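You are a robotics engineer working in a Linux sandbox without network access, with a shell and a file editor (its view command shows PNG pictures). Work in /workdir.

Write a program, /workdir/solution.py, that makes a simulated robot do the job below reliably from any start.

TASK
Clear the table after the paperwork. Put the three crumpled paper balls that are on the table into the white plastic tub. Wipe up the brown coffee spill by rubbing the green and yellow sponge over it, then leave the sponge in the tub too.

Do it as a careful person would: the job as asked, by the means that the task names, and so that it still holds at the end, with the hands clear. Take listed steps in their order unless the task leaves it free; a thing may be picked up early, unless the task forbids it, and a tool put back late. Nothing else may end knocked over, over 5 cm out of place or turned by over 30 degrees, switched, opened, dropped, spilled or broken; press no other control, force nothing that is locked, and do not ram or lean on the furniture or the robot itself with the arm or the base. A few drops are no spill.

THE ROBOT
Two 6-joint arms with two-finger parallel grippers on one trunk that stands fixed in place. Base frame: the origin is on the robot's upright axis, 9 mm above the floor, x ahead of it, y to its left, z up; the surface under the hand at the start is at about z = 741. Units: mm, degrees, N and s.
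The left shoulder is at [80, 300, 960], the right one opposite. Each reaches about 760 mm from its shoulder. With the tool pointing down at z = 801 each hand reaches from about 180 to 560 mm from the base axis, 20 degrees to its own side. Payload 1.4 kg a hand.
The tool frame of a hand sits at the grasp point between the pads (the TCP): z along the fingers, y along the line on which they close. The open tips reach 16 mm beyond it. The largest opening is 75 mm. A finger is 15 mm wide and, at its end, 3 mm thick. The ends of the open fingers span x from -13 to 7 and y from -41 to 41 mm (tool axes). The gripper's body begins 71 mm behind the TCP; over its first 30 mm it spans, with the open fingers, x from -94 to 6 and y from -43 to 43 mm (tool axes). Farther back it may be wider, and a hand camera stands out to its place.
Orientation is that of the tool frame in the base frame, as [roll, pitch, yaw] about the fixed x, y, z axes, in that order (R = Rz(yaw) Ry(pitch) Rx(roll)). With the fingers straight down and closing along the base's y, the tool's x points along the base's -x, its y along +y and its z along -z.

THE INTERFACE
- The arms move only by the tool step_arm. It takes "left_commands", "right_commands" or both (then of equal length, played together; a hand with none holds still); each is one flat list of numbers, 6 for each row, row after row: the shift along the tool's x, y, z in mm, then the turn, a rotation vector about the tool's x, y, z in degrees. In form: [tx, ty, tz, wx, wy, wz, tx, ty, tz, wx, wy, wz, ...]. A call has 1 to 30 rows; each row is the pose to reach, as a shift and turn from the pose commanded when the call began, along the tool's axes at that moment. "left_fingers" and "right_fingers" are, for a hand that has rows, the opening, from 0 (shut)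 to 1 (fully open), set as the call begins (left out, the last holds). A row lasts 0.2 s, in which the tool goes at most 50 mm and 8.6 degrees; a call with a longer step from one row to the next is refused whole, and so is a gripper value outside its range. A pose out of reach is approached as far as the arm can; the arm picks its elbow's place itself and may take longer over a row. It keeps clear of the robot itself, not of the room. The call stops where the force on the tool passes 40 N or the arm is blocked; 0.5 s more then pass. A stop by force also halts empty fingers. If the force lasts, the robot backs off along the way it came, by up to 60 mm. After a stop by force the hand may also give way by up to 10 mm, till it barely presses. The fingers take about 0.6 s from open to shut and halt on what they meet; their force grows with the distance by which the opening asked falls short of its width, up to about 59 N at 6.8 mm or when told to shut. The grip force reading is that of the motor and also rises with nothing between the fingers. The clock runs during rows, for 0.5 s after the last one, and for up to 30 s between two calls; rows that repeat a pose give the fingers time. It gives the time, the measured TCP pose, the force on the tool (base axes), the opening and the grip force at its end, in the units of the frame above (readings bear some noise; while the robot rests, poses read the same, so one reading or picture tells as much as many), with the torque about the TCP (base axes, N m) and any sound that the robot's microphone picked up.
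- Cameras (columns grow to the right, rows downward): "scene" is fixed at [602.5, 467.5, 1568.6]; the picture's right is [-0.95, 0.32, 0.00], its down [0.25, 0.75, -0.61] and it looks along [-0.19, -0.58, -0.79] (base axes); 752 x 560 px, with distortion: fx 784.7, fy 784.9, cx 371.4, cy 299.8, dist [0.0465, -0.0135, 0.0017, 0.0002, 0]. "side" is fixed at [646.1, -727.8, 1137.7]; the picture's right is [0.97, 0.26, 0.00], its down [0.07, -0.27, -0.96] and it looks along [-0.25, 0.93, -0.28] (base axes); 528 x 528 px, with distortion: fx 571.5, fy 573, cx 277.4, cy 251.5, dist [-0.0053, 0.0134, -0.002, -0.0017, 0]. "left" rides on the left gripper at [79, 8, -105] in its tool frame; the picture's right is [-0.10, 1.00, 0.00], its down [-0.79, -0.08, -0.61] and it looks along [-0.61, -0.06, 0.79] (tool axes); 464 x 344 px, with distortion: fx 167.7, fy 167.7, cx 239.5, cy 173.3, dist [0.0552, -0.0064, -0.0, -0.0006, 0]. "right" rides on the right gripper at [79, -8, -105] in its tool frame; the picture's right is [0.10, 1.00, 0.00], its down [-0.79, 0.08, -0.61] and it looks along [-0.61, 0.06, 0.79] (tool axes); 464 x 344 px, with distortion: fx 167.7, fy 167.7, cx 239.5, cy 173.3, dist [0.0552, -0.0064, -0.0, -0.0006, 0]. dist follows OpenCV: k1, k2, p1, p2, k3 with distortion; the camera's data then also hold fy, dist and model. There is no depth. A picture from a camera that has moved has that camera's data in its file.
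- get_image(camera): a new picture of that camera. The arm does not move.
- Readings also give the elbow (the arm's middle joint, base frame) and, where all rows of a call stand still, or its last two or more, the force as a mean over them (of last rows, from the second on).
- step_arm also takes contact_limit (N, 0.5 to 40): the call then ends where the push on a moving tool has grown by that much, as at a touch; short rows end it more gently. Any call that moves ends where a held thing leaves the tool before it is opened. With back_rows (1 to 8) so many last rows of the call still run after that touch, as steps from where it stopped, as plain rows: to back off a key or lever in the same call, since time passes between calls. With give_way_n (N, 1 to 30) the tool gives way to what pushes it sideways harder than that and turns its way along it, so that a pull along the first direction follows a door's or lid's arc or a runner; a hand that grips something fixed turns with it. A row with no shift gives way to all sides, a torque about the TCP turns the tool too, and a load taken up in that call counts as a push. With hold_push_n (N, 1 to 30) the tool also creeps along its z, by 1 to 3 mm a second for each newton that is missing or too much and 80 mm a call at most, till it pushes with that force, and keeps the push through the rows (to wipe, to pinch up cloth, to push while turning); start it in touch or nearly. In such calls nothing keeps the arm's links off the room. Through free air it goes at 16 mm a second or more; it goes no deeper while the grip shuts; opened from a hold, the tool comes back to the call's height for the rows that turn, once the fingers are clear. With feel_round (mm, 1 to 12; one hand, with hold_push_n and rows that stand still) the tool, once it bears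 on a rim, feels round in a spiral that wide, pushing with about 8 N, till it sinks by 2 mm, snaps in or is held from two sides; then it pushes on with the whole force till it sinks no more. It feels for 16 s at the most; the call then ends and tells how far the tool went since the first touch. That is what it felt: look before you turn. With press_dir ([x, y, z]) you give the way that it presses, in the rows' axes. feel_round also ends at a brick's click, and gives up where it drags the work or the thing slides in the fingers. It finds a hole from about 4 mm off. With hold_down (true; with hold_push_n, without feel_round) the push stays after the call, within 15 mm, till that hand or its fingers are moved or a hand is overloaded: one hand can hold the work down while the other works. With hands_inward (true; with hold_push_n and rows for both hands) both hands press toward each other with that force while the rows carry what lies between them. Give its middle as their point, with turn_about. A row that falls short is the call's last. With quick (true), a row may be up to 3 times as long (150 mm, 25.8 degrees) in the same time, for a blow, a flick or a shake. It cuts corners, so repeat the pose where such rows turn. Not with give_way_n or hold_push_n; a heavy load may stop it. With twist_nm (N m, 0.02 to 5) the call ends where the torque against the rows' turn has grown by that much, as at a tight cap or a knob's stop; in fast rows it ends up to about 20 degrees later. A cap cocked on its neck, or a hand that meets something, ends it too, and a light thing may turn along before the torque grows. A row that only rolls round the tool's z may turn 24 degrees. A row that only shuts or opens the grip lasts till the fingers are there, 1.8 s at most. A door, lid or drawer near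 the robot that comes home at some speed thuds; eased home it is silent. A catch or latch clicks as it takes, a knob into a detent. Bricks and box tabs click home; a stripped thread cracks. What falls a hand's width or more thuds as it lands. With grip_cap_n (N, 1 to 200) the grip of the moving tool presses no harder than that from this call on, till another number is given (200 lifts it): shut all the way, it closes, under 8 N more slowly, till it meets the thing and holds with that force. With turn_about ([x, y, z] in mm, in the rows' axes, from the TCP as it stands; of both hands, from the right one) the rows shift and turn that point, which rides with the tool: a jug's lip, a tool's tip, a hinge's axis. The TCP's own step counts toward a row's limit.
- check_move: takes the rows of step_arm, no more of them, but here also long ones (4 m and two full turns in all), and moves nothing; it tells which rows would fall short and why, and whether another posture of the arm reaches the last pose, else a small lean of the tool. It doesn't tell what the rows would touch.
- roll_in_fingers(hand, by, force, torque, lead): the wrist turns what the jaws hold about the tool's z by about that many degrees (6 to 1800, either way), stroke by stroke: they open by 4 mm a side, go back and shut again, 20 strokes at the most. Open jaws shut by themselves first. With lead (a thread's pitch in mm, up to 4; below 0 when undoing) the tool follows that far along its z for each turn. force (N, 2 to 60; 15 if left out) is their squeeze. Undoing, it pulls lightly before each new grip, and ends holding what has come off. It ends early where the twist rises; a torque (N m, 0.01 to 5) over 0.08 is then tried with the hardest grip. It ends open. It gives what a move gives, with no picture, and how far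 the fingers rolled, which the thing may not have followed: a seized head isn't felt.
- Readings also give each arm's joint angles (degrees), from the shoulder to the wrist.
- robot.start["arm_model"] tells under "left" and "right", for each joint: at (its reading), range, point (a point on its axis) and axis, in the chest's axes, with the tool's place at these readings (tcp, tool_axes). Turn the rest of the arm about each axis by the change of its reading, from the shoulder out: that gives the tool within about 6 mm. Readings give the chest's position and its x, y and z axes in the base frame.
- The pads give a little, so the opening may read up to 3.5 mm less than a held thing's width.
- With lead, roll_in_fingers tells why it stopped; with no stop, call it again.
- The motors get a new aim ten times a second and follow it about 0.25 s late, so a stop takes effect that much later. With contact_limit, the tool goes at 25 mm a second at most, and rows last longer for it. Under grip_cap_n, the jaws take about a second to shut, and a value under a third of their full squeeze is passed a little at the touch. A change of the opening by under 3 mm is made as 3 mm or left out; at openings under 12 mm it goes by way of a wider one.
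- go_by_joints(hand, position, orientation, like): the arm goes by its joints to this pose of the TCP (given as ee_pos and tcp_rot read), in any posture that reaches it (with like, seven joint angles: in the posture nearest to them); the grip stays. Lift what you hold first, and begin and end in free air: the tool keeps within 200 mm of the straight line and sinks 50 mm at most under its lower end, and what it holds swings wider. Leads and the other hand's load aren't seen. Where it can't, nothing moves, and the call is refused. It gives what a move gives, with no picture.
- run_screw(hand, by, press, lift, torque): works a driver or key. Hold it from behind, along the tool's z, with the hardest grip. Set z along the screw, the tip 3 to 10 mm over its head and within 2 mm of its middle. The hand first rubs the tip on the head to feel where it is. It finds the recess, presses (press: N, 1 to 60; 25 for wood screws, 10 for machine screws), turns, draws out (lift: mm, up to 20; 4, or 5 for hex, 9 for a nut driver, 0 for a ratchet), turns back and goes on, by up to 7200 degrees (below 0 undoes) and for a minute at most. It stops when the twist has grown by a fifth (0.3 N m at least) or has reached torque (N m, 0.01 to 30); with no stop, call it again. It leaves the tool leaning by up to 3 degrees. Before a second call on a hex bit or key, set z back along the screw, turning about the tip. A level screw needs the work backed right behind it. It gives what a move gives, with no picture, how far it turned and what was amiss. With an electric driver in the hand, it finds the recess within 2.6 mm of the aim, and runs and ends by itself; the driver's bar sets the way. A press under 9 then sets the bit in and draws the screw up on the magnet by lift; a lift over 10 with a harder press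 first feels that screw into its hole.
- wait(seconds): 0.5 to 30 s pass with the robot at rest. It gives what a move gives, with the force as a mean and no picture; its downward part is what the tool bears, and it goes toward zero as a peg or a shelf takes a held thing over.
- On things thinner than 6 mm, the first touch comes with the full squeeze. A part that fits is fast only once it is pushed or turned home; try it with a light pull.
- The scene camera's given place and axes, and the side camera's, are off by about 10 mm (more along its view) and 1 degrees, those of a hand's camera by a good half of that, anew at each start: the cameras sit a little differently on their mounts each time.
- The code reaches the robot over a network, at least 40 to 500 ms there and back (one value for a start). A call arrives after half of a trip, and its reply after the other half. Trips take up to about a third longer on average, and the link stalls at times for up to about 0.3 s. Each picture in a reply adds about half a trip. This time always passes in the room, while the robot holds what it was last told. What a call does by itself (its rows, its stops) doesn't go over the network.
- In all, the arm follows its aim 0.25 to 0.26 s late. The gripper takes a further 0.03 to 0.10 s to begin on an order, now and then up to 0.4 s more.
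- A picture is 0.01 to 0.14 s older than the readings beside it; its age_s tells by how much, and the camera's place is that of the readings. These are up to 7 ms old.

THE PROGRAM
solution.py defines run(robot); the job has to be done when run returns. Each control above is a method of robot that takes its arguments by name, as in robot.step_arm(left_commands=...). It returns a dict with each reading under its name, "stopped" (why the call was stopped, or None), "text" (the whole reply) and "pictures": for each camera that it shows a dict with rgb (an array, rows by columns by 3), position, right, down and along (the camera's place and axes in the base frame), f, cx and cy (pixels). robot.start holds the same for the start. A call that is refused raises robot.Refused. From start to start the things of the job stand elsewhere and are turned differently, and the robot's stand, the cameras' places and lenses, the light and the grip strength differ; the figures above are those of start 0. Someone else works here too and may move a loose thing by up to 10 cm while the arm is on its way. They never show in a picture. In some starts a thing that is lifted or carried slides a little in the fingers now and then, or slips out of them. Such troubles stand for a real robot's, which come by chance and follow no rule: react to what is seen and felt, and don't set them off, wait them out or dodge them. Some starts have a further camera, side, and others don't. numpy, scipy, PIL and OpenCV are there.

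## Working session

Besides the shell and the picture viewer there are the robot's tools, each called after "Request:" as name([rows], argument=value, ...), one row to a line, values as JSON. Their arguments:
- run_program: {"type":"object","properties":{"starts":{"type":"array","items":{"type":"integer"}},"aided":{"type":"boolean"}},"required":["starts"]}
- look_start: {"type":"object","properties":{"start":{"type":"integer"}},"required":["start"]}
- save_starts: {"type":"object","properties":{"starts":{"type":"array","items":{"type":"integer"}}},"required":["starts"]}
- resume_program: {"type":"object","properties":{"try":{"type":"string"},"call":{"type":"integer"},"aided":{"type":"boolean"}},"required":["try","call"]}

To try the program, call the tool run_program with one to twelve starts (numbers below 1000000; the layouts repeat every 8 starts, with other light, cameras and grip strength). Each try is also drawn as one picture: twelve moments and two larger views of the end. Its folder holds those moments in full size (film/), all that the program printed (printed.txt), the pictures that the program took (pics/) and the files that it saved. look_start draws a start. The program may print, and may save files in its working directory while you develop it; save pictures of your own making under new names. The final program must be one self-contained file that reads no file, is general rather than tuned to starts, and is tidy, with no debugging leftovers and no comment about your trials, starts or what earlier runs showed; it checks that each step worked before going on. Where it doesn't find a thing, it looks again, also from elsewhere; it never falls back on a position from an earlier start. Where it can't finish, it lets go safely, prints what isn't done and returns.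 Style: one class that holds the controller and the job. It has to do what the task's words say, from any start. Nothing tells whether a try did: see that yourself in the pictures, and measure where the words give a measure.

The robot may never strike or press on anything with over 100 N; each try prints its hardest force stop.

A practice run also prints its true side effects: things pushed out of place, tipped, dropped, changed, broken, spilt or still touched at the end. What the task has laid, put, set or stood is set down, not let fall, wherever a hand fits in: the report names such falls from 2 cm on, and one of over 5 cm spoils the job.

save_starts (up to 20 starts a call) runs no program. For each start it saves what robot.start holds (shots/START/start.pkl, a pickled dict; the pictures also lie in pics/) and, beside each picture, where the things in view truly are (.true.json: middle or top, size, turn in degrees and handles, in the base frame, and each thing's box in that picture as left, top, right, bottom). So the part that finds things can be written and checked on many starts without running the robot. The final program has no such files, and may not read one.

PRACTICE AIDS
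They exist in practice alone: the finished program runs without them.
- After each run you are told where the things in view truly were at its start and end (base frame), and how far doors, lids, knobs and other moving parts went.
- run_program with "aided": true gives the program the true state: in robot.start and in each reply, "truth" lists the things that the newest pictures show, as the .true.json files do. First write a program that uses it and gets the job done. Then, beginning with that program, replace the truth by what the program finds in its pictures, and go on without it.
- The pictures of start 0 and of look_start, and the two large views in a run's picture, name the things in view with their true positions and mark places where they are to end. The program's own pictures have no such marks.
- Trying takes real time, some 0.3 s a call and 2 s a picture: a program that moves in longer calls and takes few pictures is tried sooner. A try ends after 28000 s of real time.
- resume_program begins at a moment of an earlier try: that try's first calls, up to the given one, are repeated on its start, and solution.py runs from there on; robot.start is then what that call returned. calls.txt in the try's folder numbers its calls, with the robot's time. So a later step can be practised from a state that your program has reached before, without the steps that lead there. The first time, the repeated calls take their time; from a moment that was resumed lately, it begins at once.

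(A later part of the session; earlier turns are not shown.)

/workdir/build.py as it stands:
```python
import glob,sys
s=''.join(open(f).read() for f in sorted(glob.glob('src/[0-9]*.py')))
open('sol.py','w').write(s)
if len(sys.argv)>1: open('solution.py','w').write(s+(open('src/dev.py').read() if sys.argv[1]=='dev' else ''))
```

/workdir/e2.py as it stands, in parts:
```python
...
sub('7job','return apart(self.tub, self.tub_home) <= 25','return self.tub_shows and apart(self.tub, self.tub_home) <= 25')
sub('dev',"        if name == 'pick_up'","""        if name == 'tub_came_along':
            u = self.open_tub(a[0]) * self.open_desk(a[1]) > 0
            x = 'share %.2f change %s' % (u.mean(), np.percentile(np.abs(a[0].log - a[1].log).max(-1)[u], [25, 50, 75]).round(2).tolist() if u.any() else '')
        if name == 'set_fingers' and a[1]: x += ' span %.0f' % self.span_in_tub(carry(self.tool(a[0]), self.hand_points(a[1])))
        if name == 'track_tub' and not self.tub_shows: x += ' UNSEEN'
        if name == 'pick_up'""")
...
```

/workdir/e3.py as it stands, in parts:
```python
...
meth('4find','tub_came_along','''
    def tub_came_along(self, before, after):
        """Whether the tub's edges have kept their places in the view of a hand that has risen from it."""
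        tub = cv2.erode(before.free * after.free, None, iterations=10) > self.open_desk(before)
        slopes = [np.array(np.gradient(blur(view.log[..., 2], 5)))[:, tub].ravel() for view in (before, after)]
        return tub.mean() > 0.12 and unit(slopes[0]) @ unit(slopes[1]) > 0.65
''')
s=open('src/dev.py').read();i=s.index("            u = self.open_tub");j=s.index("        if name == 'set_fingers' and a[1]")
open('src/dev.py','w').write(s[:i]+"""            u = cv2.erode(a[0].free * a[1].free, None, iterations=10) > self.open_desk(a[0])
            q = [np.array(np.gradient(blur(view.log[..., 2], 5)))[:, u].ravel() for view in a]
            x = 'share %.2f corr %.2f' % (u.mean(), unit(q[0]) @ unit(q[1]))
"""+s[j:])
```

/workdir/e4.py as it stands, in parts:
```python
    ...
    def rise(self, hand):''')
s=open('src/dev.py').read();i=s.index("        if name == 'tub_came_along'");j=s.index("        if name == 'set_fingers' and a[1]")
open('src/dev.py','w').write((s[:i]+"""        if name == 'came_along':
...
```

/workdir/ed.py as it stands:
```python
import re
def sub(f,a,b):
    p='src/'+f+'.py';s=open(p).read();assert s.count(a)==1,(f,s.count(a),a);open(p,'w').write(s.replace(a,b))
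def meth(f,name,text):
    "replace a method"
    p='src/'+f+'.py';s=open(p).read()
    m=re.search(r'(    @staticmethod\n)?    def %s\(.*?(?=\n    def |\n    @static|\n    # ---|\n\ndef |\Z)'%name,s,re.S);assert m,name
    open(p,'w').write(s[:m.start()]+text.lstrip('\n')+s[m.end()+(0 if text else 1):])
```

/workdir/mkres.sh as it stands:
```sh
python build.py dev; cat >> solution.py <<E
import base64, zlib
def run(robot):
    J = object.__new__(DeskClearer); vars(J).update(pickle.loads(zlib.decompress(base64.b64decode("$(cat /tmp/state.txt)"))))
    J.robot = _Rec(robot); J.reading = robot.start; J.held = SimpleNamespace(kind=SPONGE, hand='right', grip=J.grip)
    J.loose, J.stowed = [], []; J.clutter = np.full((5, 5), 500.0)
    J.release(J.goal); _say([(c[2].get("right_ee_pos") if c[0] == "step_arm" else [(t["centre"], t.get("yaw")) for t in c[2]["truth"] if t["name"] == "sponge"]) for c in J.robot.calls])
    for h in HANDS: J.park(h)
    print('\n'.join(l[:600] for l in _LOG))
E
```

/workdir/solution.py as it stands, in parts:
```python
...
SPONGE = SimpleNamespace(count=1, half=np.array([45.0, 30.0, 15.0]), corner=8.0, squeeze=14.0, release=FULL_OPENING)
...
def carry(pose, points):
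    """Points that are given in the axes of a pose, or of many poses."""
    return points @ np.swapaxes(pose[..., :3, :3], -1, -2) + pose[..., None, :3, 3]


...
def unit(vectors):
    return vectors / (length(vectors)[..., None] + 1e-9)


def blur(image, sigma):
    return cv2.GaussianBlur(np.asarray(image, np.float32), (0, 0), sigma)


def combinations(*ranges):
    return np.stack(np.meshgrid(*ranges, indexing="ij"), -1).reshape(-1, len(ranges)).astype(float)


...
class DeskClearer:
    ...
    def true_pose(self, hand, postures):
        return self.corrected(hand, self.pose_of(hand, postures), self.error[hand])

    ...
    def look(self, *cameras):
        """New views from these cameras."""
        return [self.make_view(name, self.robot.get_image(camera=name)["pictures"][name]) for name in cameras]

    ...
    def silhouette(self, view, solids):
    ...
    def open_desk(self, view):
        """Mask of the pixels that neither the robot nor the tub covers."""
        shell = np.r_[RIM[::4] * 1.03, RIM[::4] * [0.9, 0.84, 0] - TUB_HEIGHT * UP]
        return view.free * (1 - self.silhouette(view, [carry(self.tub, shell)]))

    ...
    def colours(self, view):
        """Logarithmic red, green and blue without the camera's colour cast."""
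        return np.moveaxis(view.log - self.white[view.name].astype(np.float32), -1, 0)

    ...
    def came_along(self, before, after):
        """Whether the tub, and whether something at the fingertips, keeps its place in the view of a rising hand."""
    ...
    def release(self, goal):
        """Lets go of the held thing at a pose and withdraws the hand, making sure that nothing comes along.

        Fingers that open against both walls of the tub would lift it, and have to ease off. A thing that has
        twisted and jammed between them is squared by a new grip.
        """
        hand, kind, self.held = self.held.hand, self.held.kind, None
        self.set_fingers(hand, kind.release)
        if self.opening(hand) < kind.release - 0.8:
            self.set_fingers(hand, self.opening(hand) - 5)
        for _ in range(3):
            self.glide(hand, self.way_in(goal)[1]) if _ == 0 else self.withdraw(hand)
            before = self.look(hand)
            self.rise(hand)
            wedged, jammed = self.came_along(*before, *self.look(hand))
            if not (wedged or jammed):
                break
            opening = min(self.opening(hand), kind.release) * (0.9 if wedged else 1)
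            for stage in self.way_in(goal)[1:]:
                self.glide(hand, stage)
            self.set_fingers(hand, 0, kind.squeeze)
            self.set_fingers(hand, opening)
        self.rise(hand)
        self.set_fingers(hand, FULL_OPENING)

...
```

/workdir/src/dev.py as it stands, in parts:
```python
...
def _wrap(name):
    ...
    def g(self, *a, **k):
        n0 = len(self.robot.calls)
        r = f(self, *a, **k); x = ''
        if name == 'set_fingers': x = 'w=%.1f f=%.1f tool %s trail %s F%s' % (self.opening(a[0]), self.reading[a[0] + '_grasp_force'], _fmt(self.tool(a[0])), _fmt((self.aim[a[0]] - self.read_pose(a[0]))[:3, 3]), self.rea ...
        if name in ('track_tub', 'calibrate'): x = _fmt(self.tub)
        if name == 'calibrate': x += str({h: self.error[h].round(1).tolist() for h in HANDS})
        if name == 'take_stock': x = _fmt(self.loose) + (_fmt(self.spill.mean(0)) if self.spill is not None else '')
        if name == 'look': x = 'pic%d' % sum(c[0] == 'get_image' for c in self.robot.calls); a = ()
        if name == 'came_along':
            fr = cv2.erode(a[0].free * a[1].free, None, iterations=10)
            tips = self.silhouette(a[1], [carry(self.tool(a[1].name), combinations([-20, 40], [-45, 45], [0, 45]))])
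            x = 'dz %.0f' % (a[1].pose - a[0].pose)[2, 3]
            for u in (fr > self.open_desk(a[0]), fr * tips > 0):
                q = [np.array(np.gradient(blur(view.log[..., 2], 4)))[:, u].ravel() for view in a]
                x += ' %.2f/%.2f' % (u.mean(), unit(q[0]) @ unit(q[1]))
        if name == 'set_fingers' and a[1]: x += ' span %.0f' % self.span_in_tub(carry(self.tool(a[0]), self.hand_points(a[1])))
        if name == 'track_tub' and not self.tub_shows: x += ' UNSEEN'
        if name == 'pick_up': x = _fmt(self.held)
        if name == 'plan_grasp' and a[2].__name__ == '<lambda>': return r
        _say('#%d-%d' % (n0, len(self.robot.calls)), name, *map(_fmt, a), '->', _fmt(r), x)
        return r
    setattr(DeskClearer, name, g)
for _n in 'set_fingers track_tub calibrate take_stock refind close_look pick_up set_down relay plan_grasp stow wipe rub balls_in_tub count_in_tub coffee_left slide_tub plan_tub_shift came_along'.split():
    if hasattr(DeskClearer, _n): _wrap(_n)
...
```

View /workdir/v/a.png

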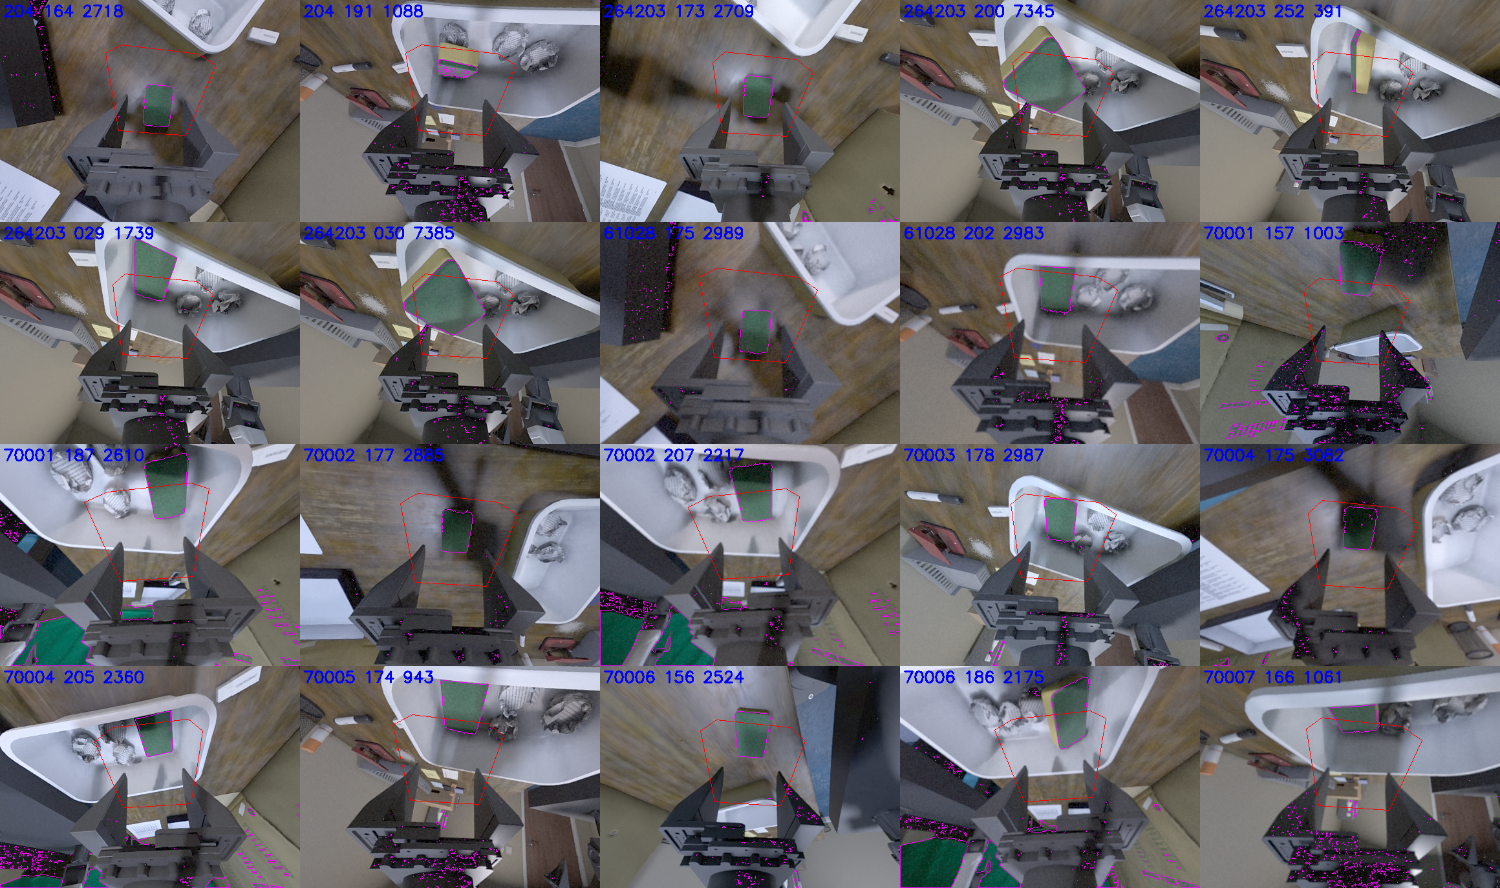

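```bash
cd /workdir && cat > e7.py <<'E'
from ed import *
meth('4find','came_along','''
    def tub_came_along(self, before, after):
        """Whether the tub keeps its place in two views from a rising hand."""
        tub = cv2.erode(before.free * after.free, None, iterations=10) > self.open_desk(before)
        slopes = [np.array(np.gradient(blur(view.log[..., 2], 4)))[:, tub].ravel() for view in (before, after)]
        return tub.mean() > 0.12 and unit(slopes[0]) @ unit(slopes[1]) > 0.65

    def sponge_came_along(self, view):
        """Whether the sponge looks too large, from a raised hand, to be lying below it."""
        red, green, blue = self.colours(view)
        tool = self.true_pose(view.name, view.postures[view.name])
        tips = self.silhouette(view, [carry(tool, combinations([-45, 55], [-50, 50], [0, 55]))])
        return tips[np.minimum(green - red + 0.05, green - blue) > 0.1].sum() > 0.17 * view.picture["f"] ** 2
''')
sub('7job','''            wedged, jammed = self.came_along(*before, *self.look(hand))
            if not (wedged or jammed):
''','''            after = self.look(hand)
            wedged = self.tub_came_along(*before, *after)
            if not (wedged or kind is SPONGE and self.sponge_came_along(*after)):
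''')
s=open('src/dev.py').read();i=s.index("        if name == 'came_along'");j=s.index("        if name == 'set_fingers' and a[1]")
open('src/dev.py','w').write((s[:i]+"""        if name == 'tub_came_along':
            u = cv2.erode(a[0].free * a[1].free, None, iterations=10) > self.open_desk(a[0])
            q = [np.array(np.gradient(blur(view.log[..., 2], 4)))[:, u].ravel() for view in a]
            x = 'dz %.0f' % (a[1].pose - a[0].pose)[2, 3] + ' %.2f/%.2f' % (u.mean(), unit(q[0]) @ unit(q[1]))
"""+s[j:]).replace("plan_tub_shift came_along","plan_tub_shift tub_came_along sponge_came_along"))
E
python e7.py && bash mkres.sh && sed -i 's/^            self.withdraw(hand)/            self.glide(hand, self.way_in(goal)[1]) if _ == 0 else self.withdraw(hand)/' solution.py && grep -n "if _ == 0" solution.py
```

```text
1252:            self.glide(hand, self.way_in(goal)[1]) if _ == 0 else self.withdraw(hand)
```

Request:
resume_program(try="028_start264203", call=195, aided=true)

```text
start 264203: the program ran to its end; ended at 515 s after 24 calls; force stops 0; side effects: none; picture: runs/031_start264203/film.png
truly, at the start (base frame, mm): paper ball middle [674.0, -147.0, 765.0], turned -117.0 degrees; white tub middle [347.0, 87.0, 794.0], turned -178.0 degrees; paper ball middle [455.0, -85.0, 765.0], turned -16.0 degrees; paper ball middle [690.0, -24.0, 764.0], turned 67.0 degrees; sponge middle [264.0, -83.0, 761.0]; stapler arm middle [578.0, -328.0, 784.0], turned to -0.0 degrees (shut 0.0, open 5.0); loose job slip middle [452.0, 451.0, 745.0], its own corners [[415.0, 504.0, 745.0], [415.0, 399.0, 745.0], [489.0, 399.0, 745.0], [489.0, 504.0, 745.0]], 100% lying open; staple carrier middle [578.0, -328.0, 772.0], turned to -0.0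 degrees (shut 0.0, open 10.0); staple magazine middle [578.0, -312.0, 768.0], slid to 0.0 (shut 0.0, open 60.0); stapler middle [578.0, -329.0, 752.0], turned -178.0 degrees; eraser middle [552.0, 160.0, 750.0], turned -158.0 degrees; slip pad middle [556.0, 485.0, 748.0], turned -83.0 degrees; rubber stamp middle [432.0, 581.0, 783.0], turned -98.0 degrees; marker pen middle [711.0, 190.0, 754.0], turned -163.0 degrees; cardboard tray middle [562.0, -604.0, 769.0], turned -178.0 degrees; punch lever middle [756.0, 351.0, 800.0], turned to -0.0 degrees (shut 0.0, open 17.0)
truly, at the end (base frame, mm): paper ball middle [333.0, 83.0, 768.0], turned -49.0 degrees; white tub middle [353.0, 121.0, 795.0], turned 178.0 degrees; paper ball middle [266.0, 123.0, 767.0], turned -45.0 degrees; paper ball middle [330.0, 158.0, 767.0], turned 8.0 degrees; sponge middle [415.0, 118.0, 764.0]; third printed page middle [278.0, -640.0, 745.0], its own corners [[381.0, -459.0, 745.0], [165.0, -465.0, 745.0], [175.0, -821.0, 748.0], [390.0, -815.0, 746.0]], 100% lying open; first printed page middle [279.0, -643.0, 745.0], its own corners [[383.0, -463.0, 745.0], [167.0, -467.0, 745.0], [175.0, -823.0, 749.0], [391.0, -818.0, 747.0]], 100% lying open; second printed page middle [280.0, -642.0, 745.0], its own corners [[385.0, -462.0, 745.0], [169.0, -466.0, 745.0], [175.0, -821.0, 748.0], [391.0, -818.0, 747.0]], 100% lying open
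truly, parts that move: stapler arm turns from 0 (shut) to 5 (open) degrees: -0 at the start, -0 to -0 on the way, -0 at the end; staple carrier turns from 0 (shut) to 10 (open) degrees: -0 at the start, -0 to -0 on the way, -0 at the end; staple magazine slides from 0 (shut) to 60 (open) mm: 0 at the start, 0 to 0 on the way, 0 at the end; punch lever turns from 0 (shut) to 17 (open) degrees: -0 at the start, -0 to -0 on the way, -0 at the end; punch pins slides from 0 (shut) to 9 (open) mm: -0 at the start, -0 to -0 on the way, -0 at the end
#0-1 set_fingers right 75.0 -> None w=74.8 f=0.1 tool (409 136 785|102 t27) trail [ -2  -4 -13] F[-2.1, -2.7, 1.9] span 80
#5-5 tub_came_along v:right v:right -> False dz 81 0.30/-0.01
#5-5 sponge_came_along v:right -> True 
#7-8 set_fingers right 0 14.0 -> None w=37.4 f=8.9 tool (408 140 786|102 t27) trail [ -2  -6 -13] F[-0.6, -1.1, 3.1]
#8-9 set_fingers right 74.7 -> None w=74.2 f=0.4 tool (408 139 786|102 t27) trail [ -2  -5 -13] F[-2.7, -0.7, 2.1] span 80
#13-13 tub_came_along v:right v:right -> False dz 82 0.35/-0.01
#13-13 sponge_came_along v:right -> True 
#15-16 set_fingers right 0 14.0 -> None w=35.5 f=8.7 tool (409 136 788|103 t27) trail [ -2  -3 -10] F[-0.1, 0.1, 1.1]
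#16-17 set_fingers right 74.2 -> None w=74.5 f=0.1 tool (408 135 788|103 t27) trail [ -2  -2 -10] F[-0.7, -0.9, 1.7] span 80
#21-21 tub_came_along v:right v:right -> False dz 73 0.34/-0.02
#21-21 sponge_came_along v:right -> False 
#21-22 set_fingers right 75.0 -> None w=74.5 f=0.0 tool (396 128 898|103 t25) trail [0 3 8] F[0.7, 0.5, -2.4] span 0
[[404.5, 140.6, 786.3], [392.1, 130.7, 821.4], [([414.0, 113.0, 782.0], None)], [390.9, 126.7, 899.6], [([421.0, 99.0, 858.0], None)], [394.6, 139.1, 862.5], [400.6, 143.3, 785.8], [403.1, 144.9, 786.7], [403.1, 144.5, 786.8], [390.2, 136.9, 820.3], [([416.0, 111.0, 779.0], None)], [389.4, 133.7, 900.9], [([421.0, 105.0, 858.0], None)], [392.7, 139.6, 854.5], [402.4, 138.4, 788.7], [404.0, 140.7, 789.3], [403.8, 140.4, 789.1], [392.1, 136.4, 827.5], [([415.0, 118.0, 764.0], None)], [391.6, 133.2, 898.9], [([415.0, 118.0, 764.0], None)], [391.6, 133.2, 899.0]]
```

```bash
cd /workdir && python build.py final && awk 'length>120' solution.py; python - <<'E'
import ast,re
s=open('solution.py').read();t=ast.parse(s)
names=[n.name for n in ast.walk(t) if isinstance(n,ast.FunctionDef)]+[x.id for n in t.body if isinstance(n,ast.Assign) for x in ast.walk(n.targets[0]) if isinstance(x,ast.Name)]
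print('unused',[n for n in set(names) if len(re.findall(r'\b%s\b'%n,s))<2])
for f in ast.walk(t):
    if isinstance(f,ast.FunctionDef):
        st={x.id for x in ast.walk(f) if isinstance(x,ast.Name) and isinstance(x.ctx,ast.Store)}|{a.arg for a in f.args.args}
        ld={x.id for x in ast.walk(f) if isinstance(x,ast.Name) and isinstance(x.ctx,ast.Load)}
        if st-ld-{'_'}: print(f.name,st-ld)
print([n.name for n in t.body if isinstance(n,ast.ClassDef)],len(s.split('\n')))
E
grep -n "open(\|pickle\|print(\|truth" solution.py; grep -n "#" solution.py | cut -c1-160; cp solution.py final_v3.py; rm -rf src_v3; cp -r src src_v3
```

```text
unused ['__init__']
['DeskClearer'] 1434
1424:            print("Stopped:", trouble)
1429:        print("Not done: " + "; ".join(to_do) if to_do else "The desk is cleared.")
18:# The robot.
32:# Outline of an open finger as the hand's camera sees it, in tool axes.
36:# Edges of a finger (y from its pad) and of the rest of the hand (one half), in tool axes.
44:# How far friction in the joints shifts the tool toward the shoulder as it turns from sinking to rising.
47:# How far the sponge's middle passes a stain, across its strokes and along them: with room, and without.
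49:# Costs of plans: worth taking a thing anew, worth moving the tub aside, and not worth trying.
52:# The things.
55:# The middle of each wall at the rim, with the wall's direction.
58:# How much of the tub's width a hand may take up without wedging in it.
64:# Log-odds of a paper ball from its roundness, squareness of edges, roughness, tint and brightness, and a constant.
203:    # ------------------------------------------------------------------ kinematics
289:    # ------------------------------------------------------------------ cameras
401:    # ------------------------------------------------------------------ calibration
492:    # ------------------------------------------------------------------ finding things
753:    # ------------------------------------------------------------------ planning
986:    # ------------------------------------------------------------------ moving
1071:    # ------------------------------------------------------------------ surveying
1155:    # ------------------------------------------------------------------ handling
1319:    # ------------------------------------------------------------------ the job
```

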